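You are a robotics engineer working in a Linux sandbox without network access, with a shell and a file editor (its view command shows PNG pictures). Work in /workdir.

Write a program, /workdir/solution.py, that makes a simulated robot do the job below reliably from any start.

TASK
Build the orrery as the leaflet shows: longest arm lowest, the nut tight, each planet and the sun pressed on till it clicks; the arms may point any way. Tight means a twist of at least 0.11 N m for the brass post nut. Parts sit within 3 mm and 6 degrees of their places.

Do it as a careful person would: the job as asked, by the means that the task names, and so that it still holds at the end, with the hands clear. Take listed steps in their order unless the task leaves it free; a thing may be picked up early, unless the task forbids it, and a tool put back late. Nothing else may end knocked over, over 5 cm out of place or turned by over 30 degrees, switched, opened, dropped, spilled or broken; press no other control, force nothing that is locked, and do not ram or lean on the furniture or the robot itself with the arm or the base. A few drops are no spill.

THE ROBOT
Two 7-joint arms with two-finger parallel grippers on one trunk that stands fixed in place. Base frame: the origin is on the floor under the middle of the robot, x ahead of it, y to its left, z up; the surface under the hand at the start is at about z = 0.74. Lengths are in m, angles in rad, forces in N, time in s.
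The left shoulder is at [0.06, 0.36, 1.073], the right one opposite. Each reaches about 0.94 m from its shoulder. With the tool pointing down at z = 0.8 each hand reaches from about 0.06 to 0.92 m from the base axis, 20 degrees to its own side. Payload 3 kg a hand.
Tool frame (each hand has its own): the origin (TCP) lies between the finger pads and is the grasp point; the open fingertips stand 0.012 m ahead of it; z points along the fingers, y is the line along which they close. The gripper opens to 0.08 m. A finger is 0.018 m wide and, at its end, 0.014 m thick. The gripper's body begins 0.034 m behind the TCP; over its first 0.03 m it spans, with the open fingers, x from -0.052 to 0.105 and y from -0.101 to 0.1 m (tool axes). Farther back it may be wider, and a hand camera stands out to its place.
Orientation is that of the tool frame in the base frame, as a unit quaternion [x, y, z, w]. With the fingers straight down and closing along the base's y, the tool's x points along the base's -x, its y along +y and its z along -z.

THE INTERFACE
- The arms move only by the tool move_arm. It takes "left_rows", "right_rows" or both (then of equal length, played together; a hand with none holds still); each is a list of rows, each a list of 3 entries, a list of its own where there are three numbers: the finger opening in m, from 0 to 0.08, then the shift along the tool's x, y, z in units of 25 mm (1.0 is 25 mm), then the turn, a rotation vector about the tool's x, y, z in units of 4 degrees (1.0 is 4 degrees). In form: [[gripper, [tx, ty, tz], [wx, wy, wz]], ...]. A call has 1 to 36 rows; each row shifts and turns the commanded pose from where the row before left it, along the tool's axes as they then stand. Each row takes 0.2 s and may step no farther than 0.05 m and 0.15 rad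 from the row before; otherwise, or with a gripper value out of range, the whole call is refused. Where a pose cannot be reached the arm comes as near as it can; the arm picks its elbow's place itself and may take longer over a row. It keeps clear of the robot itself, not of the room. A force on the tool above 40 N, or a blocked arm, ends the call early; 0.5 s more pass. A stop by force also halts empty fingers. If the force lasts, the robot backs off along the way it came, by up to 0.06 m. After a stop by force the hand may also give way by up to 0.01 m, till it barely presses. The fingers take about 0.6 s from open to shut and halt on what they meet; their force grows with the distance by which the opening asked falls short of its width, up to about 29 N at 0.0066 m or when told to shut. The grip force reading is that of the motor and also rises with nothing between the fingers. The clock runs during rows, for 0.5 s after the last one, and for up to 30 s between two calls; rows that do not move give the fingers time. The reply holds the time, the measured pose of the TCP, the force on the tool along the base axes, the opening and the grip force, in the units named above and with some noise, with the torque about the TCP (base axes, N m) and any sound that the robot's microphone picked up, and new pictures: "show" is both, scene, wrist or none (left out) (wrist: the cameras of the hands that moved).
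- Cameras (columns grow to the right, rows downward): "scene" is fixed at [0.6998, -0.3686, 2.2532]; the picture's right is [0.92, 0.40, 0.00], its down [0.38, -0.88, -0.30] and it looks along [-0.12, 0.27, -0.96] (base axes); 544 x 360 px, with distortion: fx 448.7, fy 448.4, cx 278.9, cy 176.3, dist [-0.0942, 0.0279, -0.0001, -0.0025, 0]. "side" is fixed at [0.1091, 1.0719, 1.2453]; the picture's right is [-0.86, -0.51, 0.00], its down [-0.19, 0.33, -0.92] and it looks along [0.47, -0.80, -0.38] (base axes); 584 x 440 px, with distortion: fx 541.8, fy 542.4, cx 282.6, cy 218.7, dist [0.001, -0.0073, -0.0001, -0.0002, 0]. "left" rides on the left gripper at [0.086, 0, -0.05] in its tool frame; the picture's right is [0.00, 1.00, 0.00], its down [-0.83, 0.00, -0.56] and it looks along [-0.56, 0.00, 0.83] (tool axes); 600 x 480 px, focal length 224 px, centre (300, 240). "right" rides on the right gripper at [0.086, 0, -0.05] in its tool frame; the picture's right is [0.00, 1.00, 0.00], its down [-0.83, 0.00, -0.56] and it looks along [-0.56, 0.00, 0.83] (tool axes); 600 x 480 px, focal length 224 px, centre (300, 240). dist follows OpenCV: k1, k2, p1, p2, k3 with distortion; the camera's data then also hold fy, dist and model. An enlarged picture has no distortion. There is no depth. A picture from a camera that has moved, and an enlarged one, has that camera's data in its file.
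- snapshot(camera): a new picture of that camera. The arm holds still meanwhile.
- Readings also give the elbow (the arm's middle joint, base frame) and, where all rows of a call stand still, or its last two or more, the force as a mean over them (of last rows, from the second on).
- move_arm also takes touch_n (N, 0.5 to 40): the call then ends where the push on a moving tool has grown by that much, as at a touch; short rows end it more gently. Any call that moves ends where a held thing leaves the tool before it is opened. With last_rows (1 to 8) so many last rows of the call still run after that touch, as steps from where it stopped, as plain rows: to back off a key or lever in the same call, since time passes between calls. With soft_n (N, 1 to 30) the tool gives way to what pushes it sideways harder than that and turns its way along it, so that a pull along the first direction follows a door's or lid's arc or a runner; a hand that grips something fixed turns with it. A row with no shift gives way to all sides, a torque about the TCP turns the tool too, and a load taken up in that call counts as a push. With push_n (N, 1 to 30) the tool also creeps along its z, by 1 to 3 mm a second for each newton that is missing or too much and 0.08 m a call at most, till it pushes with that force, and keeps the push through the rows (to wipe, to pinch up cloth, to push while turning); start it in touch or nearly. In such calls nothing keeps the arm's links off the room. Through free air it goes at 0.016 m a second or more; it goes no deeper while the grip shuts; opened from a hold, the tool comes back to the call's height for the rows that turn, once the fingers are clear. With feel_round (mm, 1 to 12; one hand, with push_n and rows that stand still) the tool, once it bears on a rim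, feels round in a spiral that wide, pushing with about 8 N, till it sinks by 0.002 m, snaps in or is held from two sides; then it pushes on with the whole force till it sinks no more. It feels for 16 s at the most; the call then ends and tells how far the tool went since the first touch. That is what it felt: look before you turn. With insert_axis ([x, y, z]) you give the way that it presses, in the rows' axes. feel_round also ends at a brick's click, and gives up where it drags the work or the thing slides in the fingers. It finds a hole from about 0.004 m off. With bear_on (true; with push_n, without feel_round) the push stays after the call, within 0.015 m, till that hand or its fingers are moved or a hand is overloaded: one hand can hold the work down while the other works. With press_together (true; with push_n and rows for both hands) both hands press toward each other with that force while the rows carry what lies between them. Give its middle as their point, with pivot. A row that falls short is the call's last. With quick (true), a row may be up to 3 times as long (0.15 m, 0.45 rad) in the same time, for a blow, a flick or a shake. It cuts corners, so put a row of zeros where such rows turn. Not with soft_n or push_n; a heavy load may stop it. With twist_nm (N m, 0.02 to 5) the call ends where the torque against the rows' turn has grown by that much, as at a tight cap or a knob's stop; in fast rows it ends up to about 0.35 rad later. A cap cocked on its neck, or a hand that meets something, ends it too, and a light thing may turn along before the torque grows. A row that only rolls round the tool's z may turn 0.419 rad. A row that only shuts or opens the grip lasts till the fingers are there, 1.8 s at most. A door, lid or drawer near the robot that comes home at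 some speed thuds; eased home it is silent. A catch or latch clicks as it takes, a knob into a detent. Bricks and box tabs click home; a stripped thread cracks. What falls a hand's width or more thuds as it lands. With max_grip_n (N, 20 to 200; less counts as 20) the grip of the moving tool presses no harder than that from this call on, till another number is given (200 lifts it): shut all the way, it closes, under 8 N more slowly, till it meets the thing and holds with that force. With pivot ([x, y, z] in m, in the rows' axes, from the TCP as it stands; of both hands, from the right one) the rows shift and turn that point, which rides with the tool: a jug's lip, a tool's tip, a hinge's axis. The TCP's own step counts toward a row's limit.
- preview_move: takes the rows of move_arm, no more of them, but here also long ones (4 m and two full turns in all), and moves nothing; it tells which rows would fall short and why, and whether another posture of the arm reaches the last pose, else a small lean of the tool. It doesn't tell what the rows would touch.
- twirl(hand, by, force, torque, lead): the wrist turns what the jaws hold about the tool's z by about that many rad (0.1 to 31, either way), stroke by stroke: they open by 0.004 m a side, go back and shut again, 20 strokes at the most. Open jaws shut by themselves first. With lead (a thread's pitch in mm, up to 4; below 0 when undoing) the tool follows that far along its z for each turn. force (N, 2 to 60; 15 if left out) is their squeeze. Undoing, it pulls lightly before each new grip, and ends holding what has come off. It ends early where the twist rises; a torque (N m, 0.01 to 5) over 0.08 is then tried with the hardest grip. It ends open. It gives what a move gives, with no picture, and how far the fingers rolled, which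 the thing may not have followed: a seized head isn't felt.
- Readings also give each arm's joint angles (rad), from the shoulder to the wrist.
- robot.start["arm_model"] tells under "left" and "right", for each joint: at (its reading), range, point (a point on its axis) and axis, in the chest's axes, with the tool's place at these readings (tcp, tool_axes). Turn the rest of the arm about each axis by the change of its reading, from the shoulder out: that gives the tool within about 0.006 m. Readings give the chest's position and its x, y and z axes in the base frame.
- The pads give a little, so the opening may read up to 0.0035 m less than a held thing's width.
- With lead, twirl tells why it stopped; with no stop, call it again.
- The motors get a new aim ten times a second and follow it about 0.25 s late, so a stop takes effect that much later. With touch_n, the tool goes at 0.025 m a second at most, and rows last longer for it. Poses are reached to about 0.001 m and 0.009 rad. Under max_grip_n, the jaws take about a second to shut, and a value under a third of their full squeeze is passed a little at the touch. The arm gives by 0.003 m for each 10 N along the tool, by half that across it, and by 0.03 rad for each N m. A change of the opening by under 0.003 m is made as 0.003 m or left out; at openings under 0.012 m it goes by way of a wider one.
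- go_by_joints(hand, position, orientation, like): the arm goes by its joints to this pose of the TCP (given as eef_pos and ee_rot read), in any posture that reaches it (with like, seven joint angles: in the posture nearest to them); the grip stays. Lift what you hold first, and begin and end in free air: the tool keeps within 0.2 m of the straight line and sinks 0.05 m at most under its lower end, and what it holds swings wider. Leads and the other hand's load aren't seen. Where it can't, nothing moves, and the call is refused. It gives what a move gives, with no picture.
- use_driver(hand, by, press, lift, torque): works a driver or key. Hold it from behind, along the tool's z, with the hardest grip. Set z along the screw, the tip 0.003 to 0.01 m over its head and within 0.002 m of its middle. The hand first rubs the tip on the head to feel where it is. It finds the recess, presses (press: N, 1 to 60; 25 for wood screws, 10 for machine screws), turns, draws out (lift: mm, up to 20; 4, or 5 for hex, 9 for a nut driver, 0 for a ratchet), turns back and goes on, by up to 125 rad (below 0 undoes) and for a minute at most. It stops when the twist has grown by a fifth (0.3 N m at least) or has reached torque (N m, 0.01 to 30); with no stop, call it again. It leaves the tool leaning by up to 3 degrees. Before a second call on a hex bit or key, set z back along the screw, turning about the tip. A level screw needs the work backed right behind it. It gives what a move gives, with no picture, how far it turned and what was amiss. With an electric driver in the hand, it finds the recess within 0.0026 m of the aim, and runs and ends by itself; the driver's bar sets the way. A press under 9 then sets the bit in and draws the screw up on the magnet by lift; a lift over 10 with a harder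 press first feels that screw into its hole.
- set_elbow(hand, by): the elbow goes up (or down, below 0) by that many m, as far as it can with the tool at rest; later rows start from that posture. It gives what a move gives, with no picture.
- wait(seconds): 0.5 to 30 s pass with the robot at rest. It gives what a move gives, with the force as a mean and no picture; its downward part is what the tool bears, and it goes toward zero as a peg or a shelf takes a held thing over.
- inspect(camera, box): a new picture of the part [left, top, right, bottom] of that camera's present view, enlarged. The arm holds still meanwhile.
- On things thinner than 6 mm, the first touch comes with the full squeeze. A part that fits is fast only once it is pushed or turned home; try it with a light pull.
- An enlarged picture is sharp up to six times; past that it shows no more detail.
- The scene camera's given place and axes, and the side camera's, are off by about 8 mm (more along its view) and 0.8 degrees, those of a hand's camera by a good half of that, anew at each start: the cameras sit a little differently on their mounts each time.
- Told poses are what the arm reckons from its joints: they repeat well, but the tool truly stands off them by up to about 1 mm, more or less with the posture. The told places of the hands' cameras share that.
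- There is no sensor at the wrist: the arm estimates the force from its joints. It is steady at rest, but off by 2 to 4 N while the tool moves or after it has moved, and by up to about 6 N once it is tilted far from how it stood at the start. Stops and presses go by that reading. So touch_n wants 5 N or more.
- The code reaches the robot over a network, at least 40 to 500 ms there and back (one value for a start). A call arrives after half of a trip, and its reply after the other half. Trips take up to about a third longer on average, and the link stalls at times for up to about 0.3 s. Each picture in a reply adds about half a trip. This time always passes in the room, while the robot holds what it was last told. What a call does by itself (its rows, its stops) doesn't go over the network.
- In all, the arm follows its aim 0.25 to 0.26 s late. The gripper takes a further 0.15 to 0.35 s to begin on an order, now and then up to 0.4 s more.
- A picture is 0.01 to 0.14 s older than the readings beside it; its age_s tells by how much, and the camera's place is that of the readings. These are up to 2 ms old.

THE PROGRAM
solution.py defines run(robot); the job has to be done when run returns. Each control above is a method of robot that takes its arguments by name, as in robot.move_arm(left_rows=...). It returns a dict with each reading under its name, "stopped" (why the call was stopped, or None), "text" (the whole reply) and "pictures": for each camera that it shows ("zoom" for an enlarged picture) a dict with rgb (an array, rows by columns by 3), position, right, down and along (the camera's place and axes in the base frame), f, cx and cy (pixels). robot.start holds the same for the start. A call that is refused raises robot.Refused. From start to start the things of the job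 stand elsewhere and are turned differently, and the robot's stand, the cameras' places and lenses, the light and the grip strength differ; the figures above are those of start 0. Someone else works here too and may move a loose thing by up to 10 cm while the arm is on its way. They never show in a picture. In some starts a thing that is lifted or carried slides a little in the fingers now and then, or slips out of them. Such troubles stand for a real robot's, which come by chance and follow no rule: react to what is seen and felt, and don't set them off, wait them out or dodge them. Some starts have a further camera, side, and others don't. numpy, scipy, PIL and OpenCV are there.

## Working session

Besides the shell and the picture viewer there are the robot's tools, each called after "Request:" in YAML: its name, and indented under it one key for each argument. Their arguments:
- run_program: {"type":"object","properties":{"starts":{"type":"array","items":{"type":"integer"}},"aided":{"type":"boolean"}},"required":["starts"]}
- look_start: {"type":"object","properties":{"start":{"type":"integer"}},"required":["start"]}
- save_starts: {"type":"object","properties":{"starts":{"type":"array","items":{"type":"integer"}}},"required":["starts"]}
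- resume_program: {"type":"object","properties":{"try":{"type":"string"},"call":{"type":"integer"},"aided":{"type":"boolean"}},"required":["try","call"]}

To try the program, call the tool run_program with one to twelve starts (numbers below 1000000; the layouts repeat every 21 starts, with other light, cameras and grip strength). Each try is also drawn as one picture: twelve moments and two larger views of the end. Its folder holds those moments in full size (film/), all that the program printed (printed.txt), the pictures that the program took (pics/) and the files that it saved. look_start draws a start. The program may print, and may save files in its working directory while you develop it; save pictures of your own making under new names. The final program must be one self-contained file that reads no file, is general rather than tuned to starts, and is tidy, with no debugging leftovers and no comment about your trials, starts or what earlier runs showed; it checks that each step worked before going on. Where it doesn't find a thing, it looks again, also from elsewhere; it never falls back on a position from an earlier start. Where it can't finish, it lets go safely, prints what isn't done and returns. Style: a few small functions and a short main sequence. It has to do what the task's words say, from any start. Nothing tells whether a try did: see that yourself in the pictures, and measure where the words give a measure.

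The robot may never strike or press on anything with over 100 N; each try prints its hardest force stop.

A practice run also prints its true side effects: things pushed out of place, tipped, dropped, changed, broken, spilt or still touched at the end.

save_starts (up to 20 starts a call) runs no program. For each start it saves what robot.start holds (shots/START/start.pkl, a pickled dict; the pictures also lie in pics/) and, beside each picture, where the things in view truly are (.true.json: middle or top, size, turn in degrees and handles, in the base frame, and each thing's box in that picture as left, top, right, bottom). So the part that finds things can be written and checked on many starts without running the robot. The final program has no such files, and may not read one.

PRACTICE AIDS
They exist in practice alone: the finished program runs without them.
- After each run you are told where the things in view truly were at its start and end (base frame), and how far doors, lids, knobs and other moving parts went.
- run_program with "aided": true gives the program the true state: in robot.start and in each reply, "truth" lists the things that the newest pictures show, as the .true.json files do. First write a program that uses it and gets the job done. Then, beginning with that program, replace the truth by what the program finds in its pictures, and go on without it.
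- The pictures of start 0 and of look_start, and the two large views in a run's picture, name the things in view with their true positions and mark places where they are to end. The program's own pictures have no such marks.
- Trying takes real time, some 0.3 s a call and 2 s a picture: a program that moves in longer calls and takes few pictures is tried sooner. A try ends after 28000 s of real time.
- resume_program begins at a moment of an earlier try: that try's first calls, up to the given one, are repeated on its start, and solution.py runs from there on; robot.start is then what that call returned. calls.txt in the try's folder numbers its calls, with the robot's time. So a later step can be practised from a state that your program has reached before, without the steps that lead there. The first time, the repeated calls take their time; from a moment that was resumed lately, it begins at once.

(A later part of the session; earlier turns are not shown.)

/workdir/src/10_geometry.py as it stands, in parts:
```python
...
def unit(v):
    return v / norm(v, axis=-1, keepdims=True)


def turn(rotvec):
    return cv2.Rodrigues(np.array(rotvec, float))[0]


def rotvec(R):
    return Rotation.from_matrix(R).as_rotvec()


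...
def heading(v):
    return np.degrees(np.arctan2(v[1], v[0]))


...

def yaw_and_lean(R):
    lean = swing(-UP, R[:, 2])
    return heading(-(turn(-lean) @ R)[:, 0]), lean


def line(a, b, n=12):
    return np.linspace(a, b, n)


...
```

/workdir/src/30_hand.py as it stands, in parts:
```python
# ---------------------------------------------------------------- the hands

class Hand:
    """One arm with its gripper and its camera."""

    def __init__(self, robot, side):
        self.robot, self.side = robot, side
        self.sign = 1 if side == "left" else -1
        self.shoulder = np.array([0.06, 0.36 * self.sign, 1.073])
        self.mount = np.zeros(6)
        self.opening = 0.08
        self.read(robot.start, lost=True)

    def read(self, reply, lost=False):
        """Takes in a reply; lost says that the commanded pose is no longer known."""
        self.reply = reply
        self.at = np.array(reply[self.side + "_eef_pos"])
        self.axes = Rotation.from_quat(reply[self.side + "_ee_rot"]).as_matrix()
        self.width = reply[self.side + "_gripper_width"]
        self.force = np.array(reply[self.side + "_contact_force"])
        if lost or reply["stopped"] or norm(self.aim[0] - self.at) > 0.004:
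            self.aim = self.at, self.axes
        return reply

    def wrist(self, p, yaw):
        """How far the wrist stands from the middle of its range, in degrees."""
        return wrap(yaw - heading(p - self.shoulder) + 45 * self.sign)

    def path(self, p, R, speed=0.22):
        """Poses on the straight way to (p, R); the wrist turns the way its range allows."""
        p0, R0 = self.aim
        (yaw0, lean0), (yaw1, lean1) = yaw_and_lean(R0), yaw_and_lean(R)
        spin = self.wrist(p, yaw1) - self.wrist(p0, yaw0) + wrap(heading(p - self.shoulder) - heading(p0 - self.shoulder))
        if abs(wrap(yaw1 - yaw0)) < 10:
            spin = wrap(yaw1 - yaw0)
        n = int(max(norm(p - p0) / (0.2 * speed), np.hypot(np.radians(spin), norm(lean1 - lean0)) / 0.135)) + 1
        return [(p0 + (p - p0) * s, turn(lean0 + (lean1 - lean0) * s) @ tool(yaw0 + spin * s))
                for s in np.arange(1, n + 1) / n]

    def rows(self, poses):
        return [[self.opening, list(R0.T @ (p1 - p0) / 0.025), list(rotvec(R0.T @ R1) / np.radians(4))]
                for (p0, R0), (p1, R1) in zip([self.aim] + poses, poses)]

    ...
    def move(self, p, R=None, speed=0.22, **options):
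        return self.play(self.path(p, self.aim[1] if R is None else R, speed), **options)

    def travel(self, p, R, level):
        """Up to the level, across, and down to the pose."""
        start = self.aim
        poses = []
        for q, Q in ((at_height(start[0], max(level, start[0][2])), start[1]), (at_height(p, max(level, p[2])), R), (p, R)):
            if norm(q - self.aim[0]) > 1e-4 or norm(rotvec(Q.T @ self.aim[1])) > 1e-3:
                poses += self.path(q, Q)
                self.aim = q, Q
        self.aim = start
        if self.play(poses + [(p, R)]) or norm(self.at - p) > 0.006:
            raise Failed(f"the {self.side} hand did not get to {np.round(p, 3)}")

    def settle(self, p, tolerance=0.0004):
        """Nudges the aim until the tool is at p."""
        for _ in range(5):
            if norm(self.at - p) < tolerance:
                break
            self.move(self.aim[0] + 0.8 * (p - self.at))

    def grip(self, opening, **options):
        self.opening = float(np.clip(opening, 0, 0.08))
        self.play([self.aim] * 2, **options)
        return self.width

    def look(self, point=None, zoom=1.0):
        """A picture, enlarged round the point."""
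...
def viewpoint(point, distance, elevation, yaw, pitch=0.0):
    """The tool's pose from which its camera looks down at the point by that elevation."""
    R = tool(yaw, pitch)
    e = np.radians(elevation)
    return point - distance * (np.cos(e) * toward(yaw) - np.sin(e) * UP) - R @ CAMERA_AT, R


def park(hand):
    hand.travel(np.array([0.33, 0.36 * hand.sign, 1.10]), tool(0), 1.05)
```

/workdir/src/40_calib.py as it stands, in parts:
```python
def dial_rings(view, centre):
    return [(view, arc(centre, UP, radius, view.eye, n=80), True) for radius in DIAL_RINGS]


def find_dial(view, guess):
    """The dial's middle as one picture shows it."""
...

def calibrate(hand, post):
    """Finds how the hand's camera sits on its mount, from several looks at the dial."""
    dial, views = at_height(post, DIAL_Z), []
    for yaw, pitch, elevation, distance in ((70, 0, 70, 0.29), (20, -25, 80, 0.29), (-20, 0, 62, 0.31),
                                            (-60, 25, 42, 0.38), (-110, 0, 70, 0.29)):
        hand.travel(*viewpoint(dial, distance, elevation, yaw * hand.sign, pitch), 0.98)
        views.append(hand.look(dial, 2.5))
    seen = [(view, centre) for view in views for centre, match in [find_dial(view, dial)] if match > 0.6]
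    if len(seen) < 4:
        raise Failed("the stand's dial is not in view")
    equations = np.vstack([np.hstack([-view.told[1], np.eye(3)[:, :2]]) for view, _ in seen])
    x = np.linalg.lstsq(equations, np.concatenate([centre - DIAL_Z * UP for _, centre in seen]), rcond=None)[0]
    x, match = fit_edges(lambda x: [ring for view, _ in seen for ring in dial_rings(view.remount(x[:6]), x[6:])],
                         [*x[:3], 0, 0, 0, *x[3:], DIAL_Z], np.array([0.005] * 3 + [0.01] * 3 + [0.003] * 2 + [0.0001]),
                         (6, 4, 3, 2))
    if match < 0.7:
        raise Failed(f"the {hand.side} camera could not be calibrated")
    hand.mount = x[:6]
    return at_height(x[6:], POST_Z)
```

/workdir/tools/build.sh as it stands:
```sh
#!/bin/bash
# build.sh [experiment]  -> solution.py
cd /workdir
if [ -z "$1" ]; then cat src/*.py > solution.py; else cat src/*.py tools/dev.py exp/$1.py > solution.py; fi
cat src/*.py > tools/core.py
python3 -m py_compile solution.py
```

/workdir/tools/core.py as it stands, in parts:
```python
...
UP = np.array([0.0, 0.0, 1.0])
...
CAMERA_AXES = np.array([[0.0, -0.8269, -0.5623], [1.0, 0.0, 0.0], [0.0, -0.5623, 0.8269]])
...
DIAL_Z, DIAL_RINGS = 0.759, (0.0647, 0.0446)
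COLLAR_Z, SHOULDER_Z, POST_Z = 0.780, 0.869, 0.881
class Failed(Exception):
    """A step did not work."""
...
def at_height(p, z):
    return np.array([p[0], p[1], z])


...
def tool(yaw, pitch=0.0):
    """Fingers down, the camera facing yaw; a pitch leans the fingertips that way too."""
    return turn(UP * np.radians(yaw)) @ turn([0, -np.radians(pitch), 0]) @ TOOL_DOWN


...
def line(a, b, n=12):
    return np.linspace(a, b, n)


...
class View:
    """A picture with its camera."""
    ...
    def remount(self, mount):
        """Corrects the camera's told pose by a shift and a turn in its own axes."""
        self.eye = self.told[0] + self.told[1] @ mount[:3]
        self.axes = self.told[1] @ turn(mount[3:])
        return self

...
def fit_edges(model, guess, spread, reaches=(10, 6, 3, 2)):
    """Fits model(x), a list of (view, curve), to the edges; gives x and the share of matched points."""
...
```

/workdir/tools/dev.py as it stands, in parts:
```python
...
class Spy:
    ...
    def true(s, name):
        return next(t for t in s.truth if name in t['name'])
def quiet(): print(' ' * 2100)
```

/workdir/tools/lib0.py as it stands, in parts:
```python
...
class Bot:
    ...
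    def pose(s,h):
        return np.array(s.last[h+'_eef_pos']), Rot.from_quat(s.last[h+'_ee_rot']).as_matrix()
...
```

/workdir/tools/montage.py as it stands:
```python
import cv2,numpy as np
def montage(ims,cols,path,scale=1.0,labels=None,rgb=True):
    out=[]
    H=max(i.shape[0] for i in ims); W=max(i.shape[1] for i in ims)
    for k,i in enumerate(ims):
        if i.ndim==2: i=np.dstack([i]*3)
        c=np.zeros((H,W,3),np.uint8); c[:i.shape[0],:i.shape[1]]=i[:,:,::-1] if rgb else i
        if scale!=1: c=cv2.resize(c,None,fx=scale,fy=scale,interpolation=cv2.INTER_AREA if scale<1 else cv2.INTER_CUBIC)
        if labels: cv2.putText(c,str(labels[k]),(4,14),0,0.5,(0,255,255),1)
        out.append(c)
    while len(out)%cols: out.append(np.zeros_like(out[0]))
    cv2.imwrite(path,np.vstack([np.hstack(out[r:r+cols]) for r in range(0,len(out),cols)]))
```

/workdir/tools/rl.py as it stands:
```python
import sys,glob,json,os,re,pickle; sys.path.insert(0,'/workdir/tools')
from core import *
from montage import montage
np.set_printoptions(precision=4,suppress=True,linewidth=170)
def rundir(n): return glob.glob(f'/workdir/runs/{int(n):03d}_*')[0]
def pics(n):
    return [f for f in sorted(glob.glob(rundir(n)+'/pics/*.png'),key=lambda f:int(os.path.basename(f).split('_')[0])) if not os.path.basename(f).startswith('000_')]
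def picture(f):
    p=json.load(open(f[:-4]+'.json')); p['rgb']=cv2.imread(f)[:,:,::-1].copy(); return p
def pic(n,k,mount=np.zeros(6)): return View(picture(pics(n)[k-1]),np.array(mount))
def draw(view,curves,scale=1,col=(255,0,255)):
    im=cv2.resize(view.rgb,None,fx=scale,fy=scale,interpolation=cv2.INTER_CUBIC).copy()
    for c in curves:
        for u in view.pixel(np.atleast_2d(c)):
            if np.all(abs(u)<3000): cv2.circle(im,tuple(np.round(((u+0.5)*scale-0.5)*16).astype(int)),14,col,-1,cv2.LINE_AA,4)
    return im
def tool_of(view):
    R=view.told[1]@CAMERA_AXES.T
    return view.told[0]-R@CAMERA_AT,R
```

View /workdir/view/a.png

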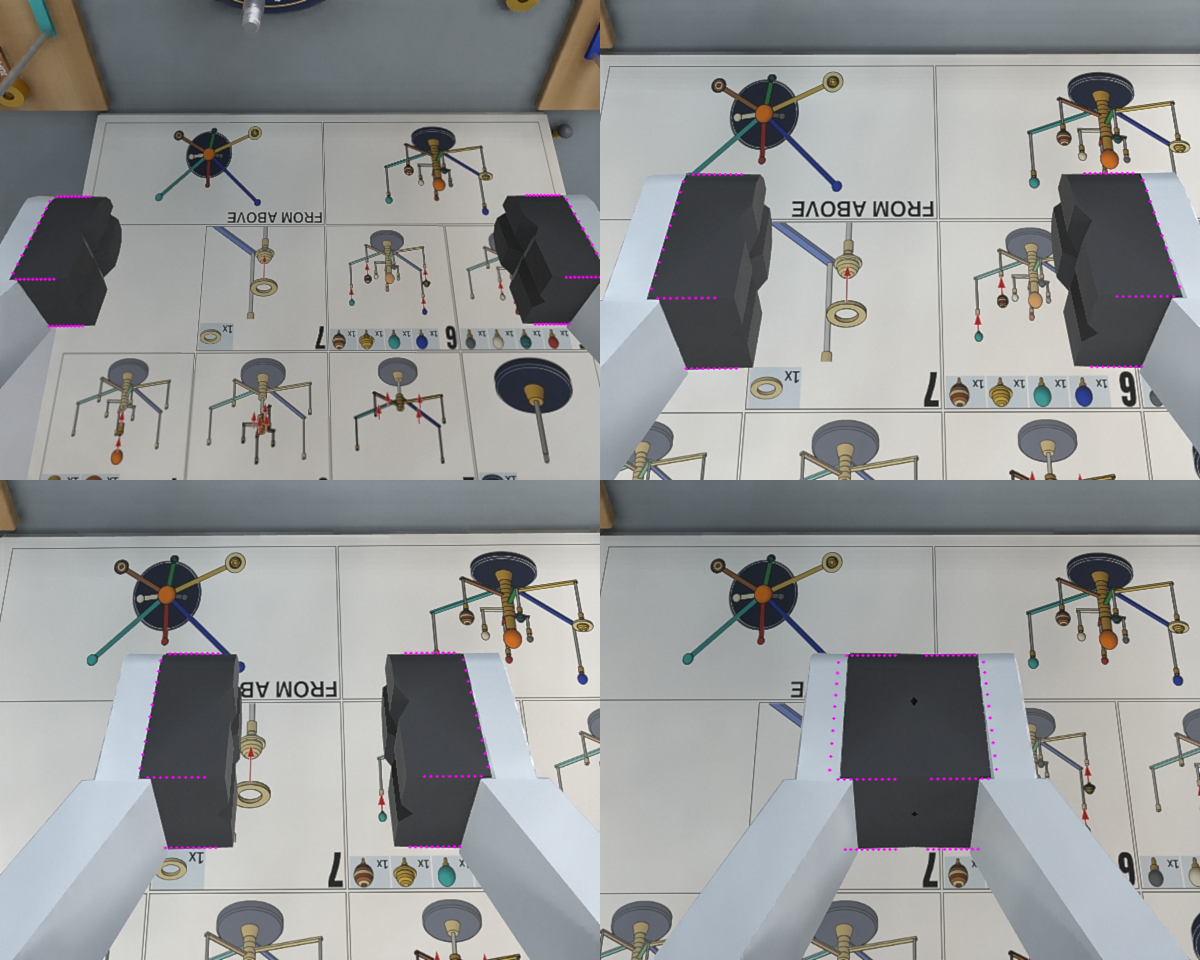

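```bash
cd /workdir; python3 - <<'EOF'
s=open('src/40_calib.py').read()
s=s[:s.index('def calibrate')]+'''def pad_edges(view, at, width):
    """The edges of the finger pads that the hand's own camera sees."""
    axes, x, back, tip = view.told[1] @ CAMERA_AXES.T, 0.0086, -0.0054, 0.0099
    edges = []
    for side in (1, -1):
        near, far, rim = side * (width / 2 + np.array([0.002, 0.0075, 0.0092]))
        edges += [line([x, rim, back + 0.001], [x, rim, tip - 0.001]), line([x, near, tip], [x, far, tip]),
                  line([-x, near, back], [-x, far, back])]
    return [(view, at + edge @ axes.T) for edge in edges]


def calibrate(hand, post):
    """Finds how the hand's camera sits on its mount, from the dial and from its own fingers."""
    dial, views, fingers = at_height(post, DIAL_Z), [], []
    for yaw, pitch, elevation, distance in ((60, 0, 70, 0.29), (-110, 0, 70, 0.29), (-60, 25, 45, 0.36),
                                            (-20, -25, 80, 0.29), (0, 0, 62, 0.31)):
        hand.travel(*viewpoint(dial, distance, elevation, yaw * hand.sign, pitch), 0.98)
        views.append(hand.look(dial, 2.5))
    for opening, zoom in ((0.02, 3), (0.07, 2)):
        hand.grip(opening)
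        fingers.append((hand.look(hand.at, zoom), hand.at, hand.width))
    seen = [(view, centre) for view in views for centre, match in [find_dial(view, dial)] if match > 0.6]
    if len(seen) < 4:
        raise Failed("the stand's dial is not in view")

    def rings(x):
        return [ring for view, _ in seen for ring in dial_rings(view.remount(x[:6]), x[6:])]

    def rings_and_pads(x):
        return rings(x) + [edge for view, *pose in fingers for edge in pad_edges(view.remount(x[:6]), *pose)]

    equations = np.vstack([np.hstack([-view.told[1], np.eye(3)[:, :2]]) for view, _ in seen])
    x = np.linalg.lstsq(equations, np.concatenate([centre - DIAL_Z * UP for _, centre in seen]), rcond=None)[0]
    spread = np.array([0.005] * 3 + [0.01] * 3 + [0.003] * 2 + [0.0003])
    x, _ = fit_edges(rings, [*x[:3], 0, 0, 0, *x[3:], DIAL_Z], spread, (6, 4, 3))
    x, match = fit_edges(rings_and_pads, x, spread, (16, 10, 6, 3, 2))
    if match < 0.7:
        raise Failed(f"the {hand.side} camera could not be calibrated")
    hand.mount = x[:6]
    return at_height(x[6:], POST_Z)


'''
open('src/40_calib.py','w').write(s)
EOF
cat > exp/geo.py <<'EOF'
def run(robot):
    try: go(Spy(robot))
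    except Failed as e: print('FAILED',e)
    finally: quiet()
def go(robot):
    L,Rr=Hand(robot,'left'),Hand(robot,'right')
    post=at_height(robot.true('stand')['centre'],POST_Z)
    r=robot.preview_move(left_rows=L.rows(L.path(np.array([0.3,0.36,0.85]),tool(0,15)))); print({k:v for k,v in r.items() if k!='truth'})
    r=robot.preview_move(left_rows=L.rows([(np.array([0.5,0.3,0.85]),tool(0,15))])); print({k:v for k,v in r.items() if k!='truth'})
    park(Rr); print('CAL',calibrate(L,post).tolist(),L.mount.tolist()); park(L)
    print('CAL',calibrate(Rr,post).tolist(),Rr.mount.tolist()); park(Rr)
    def views(h,tag,T,specs,zoom=6):
        for yaw,el,d in specs:
            try:
                h.travel(*viewpoint(np.array(T),d,el,yaw,max(0,45-el)),1.0); h.look(np.array(T),zoom); print('TAG',robot.pic,tag)
            except Failed as e: print('FAILED',e); h.move(h.at+0.1*UP)
    views(L,'nut',[0.548,0.478,0.758],[(10,35,0.2),(-70,60,0.2)])
    views(L,'earth',[0.395,0.402,0.756],[(-10,80,0.2),(-170,35,0.22)])
    views(L,'venus arm',[0.522,0.252,0.767],[(-45,45,0.25),(30,70,0.22)],5)
    views(L,'saturn',[0.334,-0.271,0.758],[(-110,15,0.3),(-90,70,0.18)])
    park(L)
    views(Rr,'mars',[0.536,-0.401,0.746],[(-70,70,0.18),(-60,25,0.22)])
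    views(Rr,'venus',[0.455,-0.355,0.748],[(-90,70,0.18),(-90,30,0.2)])
    Rr.travel(np.array([0.5,-0.2,1.05]),tool(0),1.05)
    for yaw,p in ((-90,[0.47,0.08,1.1]),(-150,[0.72,0.0,1.1])):
        L.travel(np.array(p),tool(yaw,40),1.06); L.look(); print('TAG',robot.pic,'hand')
EOF
tools/build.sh geo
```

```text
(no output)
```

Request:
run_program:
  starts: [0]
  aided: true

```text
start 0: the program ran to its end; ended at 38 s after 23 calls; force stops 0; side effects: none; picture: runs/007_start0/film.png
truly, at the start (base frame, m): orrery stand middle [0.478, 0.077, 0.811], turned -23.0 degrees; blue neptune arm middle [0.48, 0.342, 0.808], turned 0.0 degrees; teal uranus arm middle [0.468, -0.102, 0.802], turned 0.0 degrees; yellow saturn arm middle [0.71, 0.603, 0.787], turned -2.0 degrees; brown jupiter arm middle [0.575, -0.152, 0.789], turned 180.0 degrees; red mars arm middle [0.357, 0.478, 0.787], turned -40.0 degrees; green earth arm middle [0.324, -0.009, 0.772], turned 99.0 degrees; white venus arm middle [0.522, 0.252, 0.767], turned -135.0 degrees; grey mercury arm middle [0.534, -0.315, 0.771], turned -87.0 degrees; cream planet ring middle [0.623, -0.272, 0.76], turned -90.0 degrees; blue neptune ball middle [0.706, -0.306, 0.748], turned -32.0 degrees; teal uranus ball middle [0.429, 0.276, 0.749], turned -105.0 degrees; yellow saturn ball middle [0.334, -0.271, 0.758], turned 147.0 degrees; brown jupiter ball middle [0.718, 0.487, 0.753], turned -49.0 degrees; red mars ball middle [0.536, -0.401, 0.746], turned -143.0 degrees; green earth ball middle [0.395, 0.402, 0.756], turned 90.0 degrees
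truly, at the end (base frame, m): orrery stand middle [0.478, 0.077, 0.811], turned -23.0 degrees; blue neptune arm middle [0.48, 0.342, 0.808], turned 0.0 degrees; teal uranus arm middle [0.468, -0.102, 0.802], turned 0.0 degrees; yellow saturn arm middle [0.71, 0.603, 0.787], turned -2.0 degrees; brown jupiter arm middle [0.575, -0.152, 0.789], turned 180.0 degrees; red mars arm middle [0.357, 0.478, 0.787], turned -40.0 degrees; green earth arm middle [0.324, -0.009, 0.772], turned 99.0 degrees; white venus arm middle [0.522, 0.252, 0.767], turned -135.0 degrees; grey mercury arm middle [0.534, -0.315, 0.771], turned -87.0 degrees; cream planet ring middle [0.623, -0.272, 0.76], turned -90.0 degrees; blue neptune ball middle [0.706, -0.306, 0.748], turned -32.0 degrees; teal uranus ball middle [0.429, 0.276, 0.749], turned -105.0 degrees; yellow saturn ball middle [0.334, -0.271, 0.758], turned 147.0 degrees; brown jupiter ball middle [0.718, 0.487, 0.753], turned -49.0 degrees; red mars ball middle [0.536, -0.401, 0.746], turned -143.0 degrees; green earth ball middle [0.395, 0.402, 0.756], turned 90.0 degrees
': 'right', 'box': [180, 87, 420, 279]} 
#23 t=37.6 move_arm {'right_rows': 9} [0.4134, -0.0352, 1.0008] F [-0.6, 0.3, -1.5] w 0.0801 0.0 ['the right forearm leant on something, up to 60 N', 'stops so far: 1', 'stopped in row 8 (right hand): the arm was blocked (forearm on something outside); the commanded pose is now the measured one']
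FAILED the right hand did not get to [ 0.4   -0.058  1.005]
```

```bash
cd /workdir; grep -E 'CAL|^#(1|2|1[89]|2[0-3]) |^\{' runs/007_start0/printed.txt | cut -c1-900; ls runs/007_start0/film
```

```text
#1 preview_move {'left_rows': 10} ['left hand would fall short: row 8, 9, 10 (row 8: joint 4 at its end (1 is at the shoulder); short by 0.017 m and 0.017 rad; another posture of the arm reaches the last pose)']
{'stopped': None, 'text': 'left hand would fall short: row 8, 9, 10 (row 8: joint 4 at its end (1 is at the shoulder); short by 0.017 m and 0.017 rad; another posture of the arm reaches the last pose)', 'left hand would fall short': 'row 8, 9, 10 (row 8: joint 4 at its end (1 is at the shoulder); short by 0.017 m and 0.017 rad; another posture of the arm reaches the last pose)', 'pictures': {}}
#2 preview_move {'left_rows': 1} ['every row is in reach']
{'stopped': None, 'text': 'every row is in reach', 'every row is in reach': '', 'pictures': {}}
CAL [0.4782551649091779, 0.07651663105182219, 0.881] [-0.0028859460473706334, -0.0025554041557757532, 0.00855805643261977, -0.001949296958423588, 0.004348954148974783, 0.0010848116391130062]
#18 t=25.9 move_arm {'left_rows': 10} [0.33, 0.3594, 1.1001] F [0.5, 0.9, -0.6] w 0.0697 0.1 
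#19 t=29.4 move_arm {'right_rows': 13} [0.4707, 0.0887, 0.9812] F [-0.4, -0.8, -2.6] w 0.0801 0.2 
#20 pic8 inspect {'camera': 'right', 'box': [181, 88, 421, 280]} 
#21 t=35.0 move_arm {'right_rows': 23} [0.4829, 0.0645, 0.9818] F [-0.5, -0.3, -0.1] w 0.0801 0.1 
#22 pic9 inspect {'camera': 'right', 'box': [180, 87, 420, 279]} 
#23 t=37.6 move_arm {'right_rows': 9} [0.4134, -0.0352, 1.0008] F [-0.6, 0.3, -1.5] w 0.0801 0.0 ['the right forearm leant on something, up to 60 N', 'stops so far: 1', 'stopped in row 8 (right hand): the arm was blocked (forearm on something outside); the commanded pose is now the measured one']
00_0s.png
01_10s.png
02_10s.png
03_16s.png
04_16s.png
05_22s.png
06_22s.png
07_29s.png
08_29s.png
09_35s.png
10_35s.png
11_38s.png
```

View /workdir/runs/007_start0/film.png

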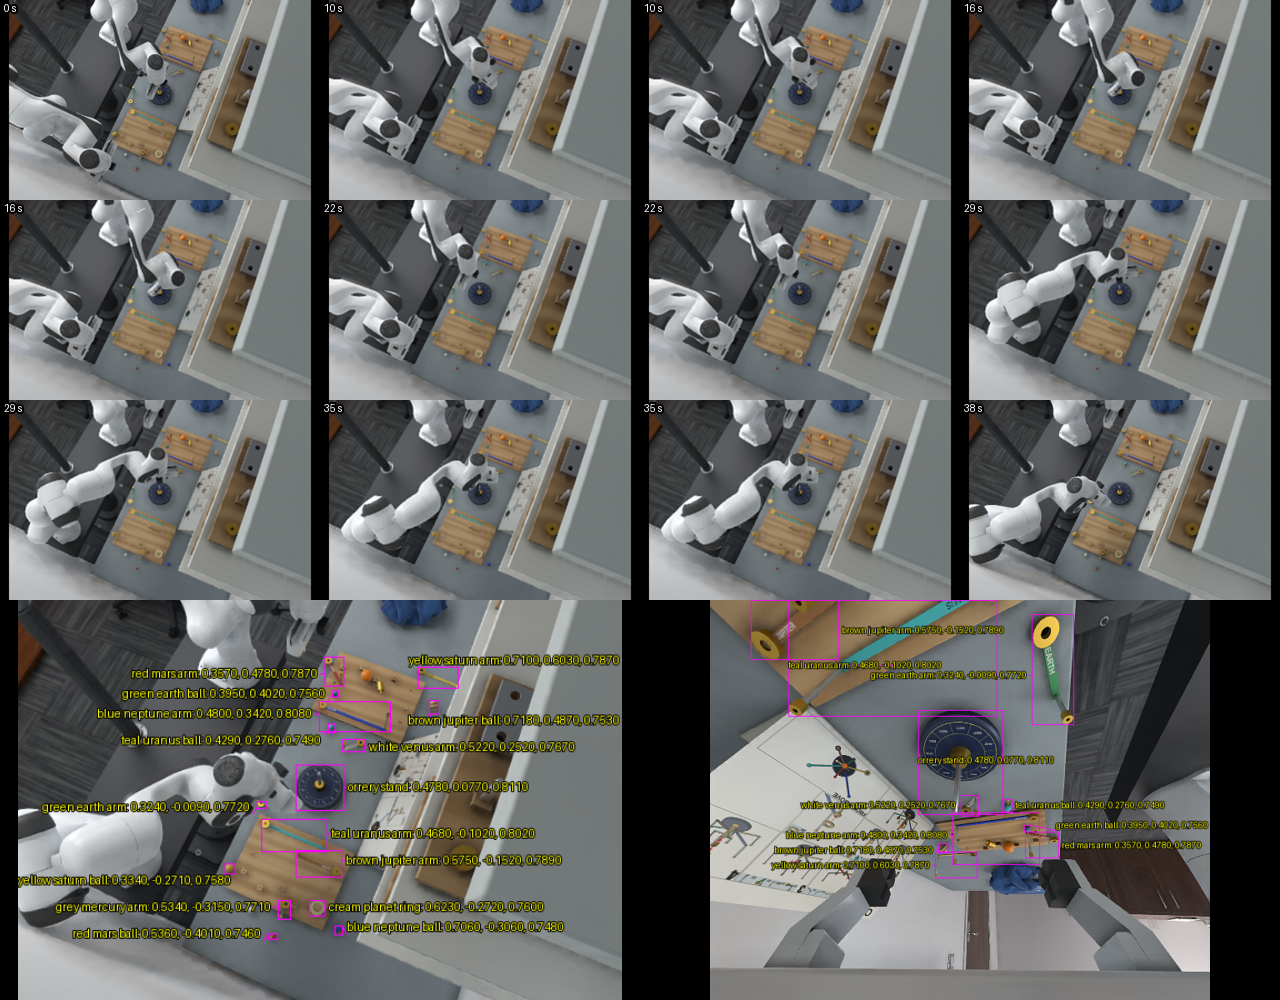

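```bash
cd /workdir
python3 - <<'EOF'
s=open('src/30_hand.py').read()
head='''# ---------------------------------------------------------------- the hands

class Linkage:
    """The joints of one arm; postures come in stacks, one to a row."""

    def __init__(self, start, side):
        model = start["arm_model"][side]
        chest, axes = np.array(start["chest position"]), np.array(start["chest axes"])
        self.zero, self.limits = np.array(model["at"]), np.array(model["range"]).T
        self.points = chest + np.array(model["point"] + [model["tcp"]]) @ axes
        self.axes = unit(np.array(model["axis"]) @ axes)
        self.tool = (np.array(model["tool_axes"]) @ axes).T
        self.sign = 1 if side == "left" else -1

    def forward(self, q):
        """The joints' points followed by the TCP, the joints' axes, and the tool's axes."""
        R, points, axes = np.eye(3)[None], [np.tile(self.points[0], (len(q), 1))], []
        for k, axis in enumerate(self.axes):
            R = R @ Rotation.from_rotvec(axis * (q - self.zero)[:, k:k + 1]).as_matrix()
            axes.append(R @ axis)
            points.append(points[-1] + R @ (self.points[k + 1] - self.points[k]))
        return np.stack(points, 1), np.stack(axes, 1), R @ self.tool

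    def solve(self, p, R):
        """Postures with the elbow upright for these poses, and how far they stay off the joints' ends."""
        bearing = np.radians(heading((p - self.points[0]).T))
        twist = np.arctan2(-R[:, 1, 0] - R[:, 0, 1], R[:, 1, 1] - R[:, 0, 0])
        roll = (self.sign * (twist - bearing) + 1.25 * np.pi) % (2 * np.pi) - 1.25 * np.pi
        q = np.column_stack([-self.sign * bearing] + [np.full(len(p), a) for a in (0, 0, 2.0, 0, 1.1)] + [roll])
        for _ in range(24):
            points, axes, now = self.forward(q)
            miss = np.hstack([p - points[:, 7], 0.2 * rotvec(R @ now.transpose(0, 2, 1))])
            slope = np.concatenate([np.cross(axes, points[:, 7:] - points[:, :7]), 0.2 * axes], 2)
            slope[:, 2] = 0
            step = np.linalg.solve(slope @ slope.transpose(0, 2, 1) + 1e-4 * np.eye(7), slope @ miss[..., None])[..., 0]
            q = q + step / np.maximum(1, abs(step).max(1, keepdims=True) / 0.4)
        room = np.minimum(q - self.limits[0], self.limits[1] - q).min(1)
        straight = np.minimum(q[:, 3] - 0.6, q[:, 5] - 0.05)
        return q, np.where(norm(miss, axis=1) < 0.001, np.minimum(room, straight), -1)


'''
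s=head+s[s.index('class Hand'):]
s=s.replace("        self.shoulder = np.array([0.06, 0.36 * self.sign, 1.073])\n","        self.linkage = Linkage(robot.start, side)\n")
s=s.replace("""        self.force = np""","""        self.joints = np.array(reply[self.side + "_joint angles"])
        self.force = np""")
a=s.index('    def wrist('); b=s.index('    def rows(')
s=s[:a]+'''    def path(self, p, R, speed):
        """Poses on the straight way to (p, R)."""
        p0, R0 = self.aim
        w = rotvec(R @ R0.T)
        n = int(max(norm(p - p0) / (0.2 * speed), norm(w) / 0.1)) + 1
        return [(p0 + (p - p0) * s, turn(w * s) @ R0) for s in np.arange(1, n + 1) / n]

'''+s[b:]
a=s.index('    def travel('); b=s.index('    def settle(')
s=s[:a]+'''    def swing_to(self, p, R, q):
        reply = self.robot.go_by_joints(hand=self.side, position=list(p), like=list(q),
                                        orientation=list(Rotation.from_matrix(R).as_quat()))
        self.aim = p, R
        self.read(reply)

    def travel(self, p, R, level):
        """Up to the level, across, and down to the pose."""
        over = at_height(p, max(level, p[2]))
        q, room = self.linkage.solve(np.array([over, p]), np.array([R, R]))
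        if room.min() < 0.03:
            raise Failed(f"the {self.side} hand cannot reach {np.round(p, 3)}")
        if self.at[2] < level - 0.005:
            self.move(at_height(self.at, level))
        self.swing_to(over, R, q[0])
        print('   q', q[0], self.joints - q[0], (self.at - over) * 1000, np.degrees(rotvec(self.axes @ R.T)))
        if (p[2] < level and self.move(p)) or norm(self.at - p) > 0.006:
            raise Failed(f"the {self.side} hand did not get to {np.round(p, 3)}")

'''+s[b:]
open('src/30_hand.py','w').write(s)
s=open('src/10_geometry.py').read()
a=s.index('def yaw_and_lean'); b=s.index('def line(')
open('src/10_geometry.py','w').write(s[:a]+s[b:])
s=open('exp/geo.py').read()
s='\n'.join(l for l in s.split('\n') if 'preview_move' not in l)
s+='''    L.travel(np.array([0.6,0.3,1.1]),tool(0,45),1.06); L.look()
    L.travel(np.array([0.6,0.3,1.3]),tool(0,45),1.06); L.look()
'''
open('exp/geo.py','w').write(s)
EOF
tools/build.sh geo; python3 - <<'EOF'
import sys,time; sys.path.insert(0,'/workdir/tools')
from rl import *
st=pickle.load(open('/workdir/shots/0/start.pkl','rb'))
for side in('left','right'):
    K=Linkage(st,side); sg=K.sign
    t=time.time()
    P=[np.array(st[side+'_eef_pos'])]; R=[tool(0)]
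    for yaw,pitch,el,d in ((60, 0, 70, 0.29), (-110, 0, 70, 0.29), (-60, 25, 45, 0.36),(-20, -25, 80, 0.29), (0, 0, 62, 0.31)):
        p,r=viewpoint(np.array([0.478,0.077,0.759]),d,el,yaw*sg,pitch); P.append(p); R.append(r)
    q,room=K.solve(np.array(P),np.array(R)); print(np.c_[q,room],time.time()-t)
EOF
```

```text
[[ 0.6466  0.0277  0.      2.2197 -0.0001  0.8942  0.6467  0.8171]
 [ 0.6216 -0.0073  0.      2.327  -0.0001  0.8219  1.6689  0.4081]
 [ 0.57   -0.0186  0.      2.341  -0.0001  0.8193 -1.3498  0.6959]
 [ 0.371  -0.5977  0.      2.9283  0.5514  0.5292 -1.1168  0.1086]
 [ 0.5601  0.2628  0.      1.9658  0.0909  1.3417  0.1711  1.071 ]
 [ 0.6687 -0.1474  0.      2.4876 -0.0001  0.8014  0.6688  0.5492]] 0.006395101547241211
[[-0.178  -0.5105  0.      2.5747  0.      1.0774 -0.178   0.4622]
 [ 0.8289  0.2732  0.      1.9469  0.0001  0.9215  1.876   0.2009]
 [ 0.7882  0.2466  0.      1.9857  0.0001  0.9094 -1.1317  0.8594]
 [ 0.7429 -0.3121  0.      2.7391  0.4126  0.3214 -0.671   0.2714]
 [ 0.7499  0.5428  0.      1.5381  0.1666  1.4678  0.3494  0.9381]
 [ 0.8843  0.1526  0.      2.1146  0.0001  0.8744  0.8843  0.8244]] 0.005391120910644531
```

Request:
run_program:
  starts: [0]
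  aided: true

```text
start 0: the program crashed; ended at 98 s after 66 calls; force stops 0; side effects: none; picture: runs/008_start0/film.png
truly, at the start (base frame, m): orrery stand middle [0.478, 0.077, 0.811], turned -23.0 degrees; blue neptune arm middle [0.48, 0.342, 0.808], turned 0.0 degrees; teal uranus arm middle [0.468, -0.102, 0.802], turned 0.0 degrees; yellow saturn arm middle [0.71, 0.603, 0.787], turned -2.0 degrees; brown jupiter arm middle [0.575, -0.152, 0.789], turned 180.0 degrees; red mars arm middle [0.357, 0.478, 0.787], turned -40.0 degrees; green earth arm middle [0.324, -0.009, 0.772], turned 99.0 degrees; white venus arm middle [0.522, 0.252, 0.767], turned -135.0 degrees; grey mercury arm middle [0.534, -0.315, 0.771], turned -87.0 degrees; cream planet ring middle [0.623, -0.272, 0.76], turned -90.0 degrees; blue neptune ball middle [0.706, -0.306, 0.748], turned -32.0 degrees; teal uranus ball middle [0.429, 0.276, 0.749], turned -105.0 degrees; yellow saturn ball middle [0.334, -0.271, 0.758], turned 147.0 degrees; brown jupiter ball middle [0.718, 0.487, 0.753], turned -49.0 degrees; red mars ball middle [0.536, -0.401, 0.746], turned -143.0 degrees; green earth ball middle [0.395, 0.402, 0.756], turned 90.0 degrees
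truly, at the end (base frame, m): orrery stand middle [0.478, 0.077, 0.811], turned -23.0 degrees; blue neptune arm middle [0.48, 0.342, 0.808], turned 0.0 degrees; teal uranus arm middle [0.468, -0.102, 0.802], turned 0.0 degrees; yellow saturn arm middle [0.71, 0.603, 0.787], turned -2.0 degrees; brown jupiter arm middle [0.575, -0.152, 0.789], turned 180.0 degrees; red mars arm middle [0.357, 0.478, 0.787], turned -40.0 degrees; green earth arm middle [0.324, -0.009, 0.772], turned 99.0 degrees; white venus arm middle [0.522, 0.252, 0.767], turned -135.0 degrees; grey mercury arm middle [0.534, -0.315, 0.771], turned -87.0 degrees; cream planet ring middle [0.623, -0.272, 0.76], turned -90.0 degrees; blue neptune ball middle [0.706, -0.306, 0.748], turned -32.0 degrees; teal uranus ball middle [0.429, 0.276, 0.749], turned -105.0 degrees; yellow saturn ball middle [0.334, -0.271, 0.758], turned 147.0 degrees; brown jupiter ball middle [0.718, 0.487, 0.753], turned -49.0 degrees; red mars ball middle [0.536, -0.401, 0.746], turned -143.0 degrees; green earth ball middle [0.395, 0.402, 0.756], turned 90.0 degrees
                                                                                                                                                                                                                                                                                                                                                                                                                                                                                                                                                                                                                                                                                                                                                                                                                                                                                                                                                                                                                                                                                                                                            
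Traceback (most recent call last):
  File "solution.py", line 404, in run
    try: go(Spy(robot))
         ~~^^^^^^^^^^^^
  File "solution.py", line 420, in go
    views(L,'saturn',[0.334,-0.271,0.758],[(-110,15,0.3),(-90,70,0.18)])
    ~~~~~^^^^^^^^^^^^^^^^^^^^^^^^^^^^^^^^^^^^^^^^^^^^^^^^^^^^^^^^^^^^^^^
  File "solution.py", line 415, in views
    h.travel(*viewpoint(np.array(T),d,el,yaw,max(0,45-el)),1.0); h.look(np.array(T),zoom); print('TAG',robot.pic,tag)
    ~~~~~~~~^^^^^^^^^^^^^^^^^^^^^^^^^^^^^^^^^^^^^^^^^^^^^^^^^^^
  File "solution.py", line 278, in travel
    self.swing_to(over, R, q[0])
    ~~~~~~~~~~~~~^^^^^^^^^^^^^^^
  File "solution.py", line 265, in swing_to
    reply = self.robot.go_by_joints(hand=self.side, position=list(p), like=list(q),
  File "solution.py", line 388, in call
    r = f(**kw); s.n += 1; s.t = r.get('t', s.t)
Refused: it found no way there; nothing moved
```

```bash
cd /workdir; grep -E 'CAL|TAG|FAIL' runs/008_start0/printed.txt | cut -c1-250;  grep -E '^   q' runs/008_start0/printed.txt | cut -c1-250 | tail -22 | head -14; grep go_by runs/008_start0/printed.txt | sed -E 's/\{.*\}//' | cut -c1-250 | tail -22 | head -8
```

```text
CAL [0.4781991366651703, 0.07655638967032558, 0.881] [-0.002375158902547694, -0.0024924125173423862, 0.008467691246753574, -0.0015591684865655115, 0.0021790891619854653, 0.0021856981748593026]
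CAL [0.4786393587180282, 0.07575364371761732, 0.881] [-0.002067343908218621, 0.00037479471028285783, -0.00022011633928722827, 0.003822494780211642, -0.008509162360744435, -0.0014618111399641658]
TAG 15 nut
TAG 16 nut
TAG 17 earth
TAG 18 earth
TAG 19 venus arm
TAG 20 venus arm
TAG 21 saturn
    h.travel(*viewpoint(np.array(T),d,el,yaw,max(0,45-el)),1.0); h.look(np.array(T),zoom); print('TAG',robot.pic,tag)
   q [ 0.0001 -0.9568  0.      2.7787 -0.      1.3197  0.0001] [-0.0021  0.0008  0.002   0.0003  0.     -0.0017 -0.0001] [ 0.1  0.1 -0.1] [ 0.     -0.1146  0.    ]
   q [ 0.6216 -0.0073  0.      2.327  -0.0001  0.8219  1.6689] [-0.1316  0.0003  0.131  -0.     -0.0019 -0.0019  0.0011] [ 0.3929 -0.0807  0.3891] [ 0.0573 -0.0992  0.1006]
   q [ 0.57   -0.0186  0.      2.341  -0.0001  0.8193 -1.3498] [-0.109   0.0016  0.108  -0.002   0.0091  0.0007 -0.0042] [-0.0098  0.2094  0.0891] [-0.1315  0.1878  0.2094]
   q [ 0.371  -0.5977  0.      2.9283  0.5514  0.5292 -1.1168] [ 0.015   0.0027 -0.014   0.0017 -0.0124 -0.0092  0.0098] [ 0.0425 -0.454  -0.2882] [ 0.09   -0.1096  0.0756]
   q [0.5596 0.2411 0.     1.9495 0.0899 1.3796 0.1742] [-0.0466  0.0019  0.049  -0.0015 -0.0099  0.0024  0.0078] [-0.0644  0.0073  0.    ] [ 0.0529  0.0988 -0.0671]
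   q [ 0.6687 -0.1474  0.      2.4876 -0.0001  0.8014  0.6688] [-0.0947 -0.0006  0.094   0.0014  0.0191 -0.0024 -0.0108] [-0.4638  0.     -0.1138] [ 0.     -0.1146  0.2292]
   q [ 0.     -0.9569  0.      2.7786 -0.0001  1.3199  0.0001] [-0.     -0.0011 -0.002   0.0004  0.0001 -0.0009 -0.0001] [-0.2  0.7  0.4] [-0.1146 -0.1146  0.1146]
   q [0.8289 0.2732 0.     1.9469 0.0001 0.9215 1.876 ] [-0.0259  0.0028  0.028  -0.0039 -0.0121  0.0055  0.012 ] [-0.1071  0.2807 -0.2109] [-0.1985  0.1146 -0.2572]
   q [ 0.7882  0.2466  0.      1.9857  0.0001  0.9094 -1.1317] [-0.0412  0.0034  0.044  -0.0047 -0.0141  0.0066  0.0097] [ 0.1902 -0.1094  0.2891] [-0.1877  0.1314 -0.0497]
   q [ 0.7429 -0.3121  0.      2.7391  0.4126  0.3214 -0.671 ] [-0.0269  0.0001  0.031  -0.0011  0.0364  0.0016 -0.025 ] [-0.4575 -0.346   0.2118] [0.2131 0.0367 0.0448]
   q [0.7491 0.5261 0.     1.5199 0.1659 1.5022 0.3545] [ 0.0029  0.0009 -0.005   0.0001  0.0051  0.0008 -0.0035] [-0.0644  0.0927 -0.1   ] [0.187  0.0275 0.0225]
   q [0.8843 0.1526 0.     2.1146 0.0001 0.8744 0.8843] [ 0.0357 -0.0046 -0.038   0.0064  0.0089 -0.0074 -0.0033] [-0.0638 -0.5     0.3862] [ 0.2292 -0.2292 -0.2292]
   q [ 0.0001 -0.9568  0.      2.7787 -0.      1.3197  0.0001] [-0.0021  0.0018  0.002   0.0003  0.002  -0.0007 -0.0021] [-0.1  0.3 -0.2] [0.     0.1146 0.    ]
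   q [-0.2502 -0.3256  0.      2.6724  0.0225  0.6209 -0.0928] [ 0.0162  0.0026 -0.019  -0.0034 -0.0035  0.0041  0.0018] [-0.0158  0.4343 -0.3   ] [-0.2018  0.1972 -0.0002]
#1 t=1.6 go_by_joints  [0.3301, -0.3599, 1.0999] F [-2.0, -1.9, -1.1] w 0.0801 0.0 
#2 t=3.8 go_by_joints  [0.4718, 0.0655, 0.9819] F [2.7, 1.5, 0.7] w 0.0801 0.0 
#4 t=9.1 go_by_joints  [0.4825, 0.0896, 0.9816] F [0.9, 0.5, -1.2] w 0.0801 0.1 
#6 t=11.4 go_by_joints  [0.4003, 0.2112, 1.0043] F [-0.3, 3.6, -1.9] w 0.0801 0.2 
#8 t=14.2 go_by_joints  [0.484, 0.0748, 0.98] F [-0.5, 2.8, 2.0] w 0.0801 0.0 
#12 t=18.1 go_by_joints  [0.418, 0.077, 0.9826] F [0.5, 1.4, 0.6] w 0.0801 0.0 
#19 t=26.6 go_by_joints  [0.3298, 0.3607, 1.1004] F [0.8, 0.8, -0.1] w 0.0697 0.0 
#20 t=30.1 go_by_joints  [0.4713, 0.0887, 0.9813] F [0.4, -1.0, -2.0] w 0.0801 0.0 
```

```bash
cd /workdir; cat > tools/geo1.py <<'EOF'
import sys; sys.path.insert(0,'tools')
from rl import *
mL=np.array([-0.002375, -0.002492, 0.008468, -0.001559, 0.002179, 0.002186]); mR=np.array([-0.002067, 0.000375, -0.00022, 0.003822, -0.008509, -0.001462])
L=pickle.load(open('runs/004_start0/log.pkl','rb'))
old=lambda k:View(L[k],mL if L[k]['hand']=='left' else mR)
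V={k:pic(8,k,mL) for k in range(15,22)}
def big(v,u,half=100,s=3,grid=True):
    u=np.clip(np.round(u).astype(int),half,np.array([600,480])-half)
    im=cv2.resize(v.rgb[u[1]-half:u[1]+half,u[0]-half:u[0]+half],None,fx=s,fy=s,interpolation=cv2.INTER_CUBIC)
    return im
if __name__=='__main__':
    ims=[V[k].rgb for k in (15,16,17,18,19,20,21)]+[old(24).rgb]
    montage(ims,4,'view/a.png',0.8)
EOF
python3 tools/geo1.py
```

```text
(no output)
```

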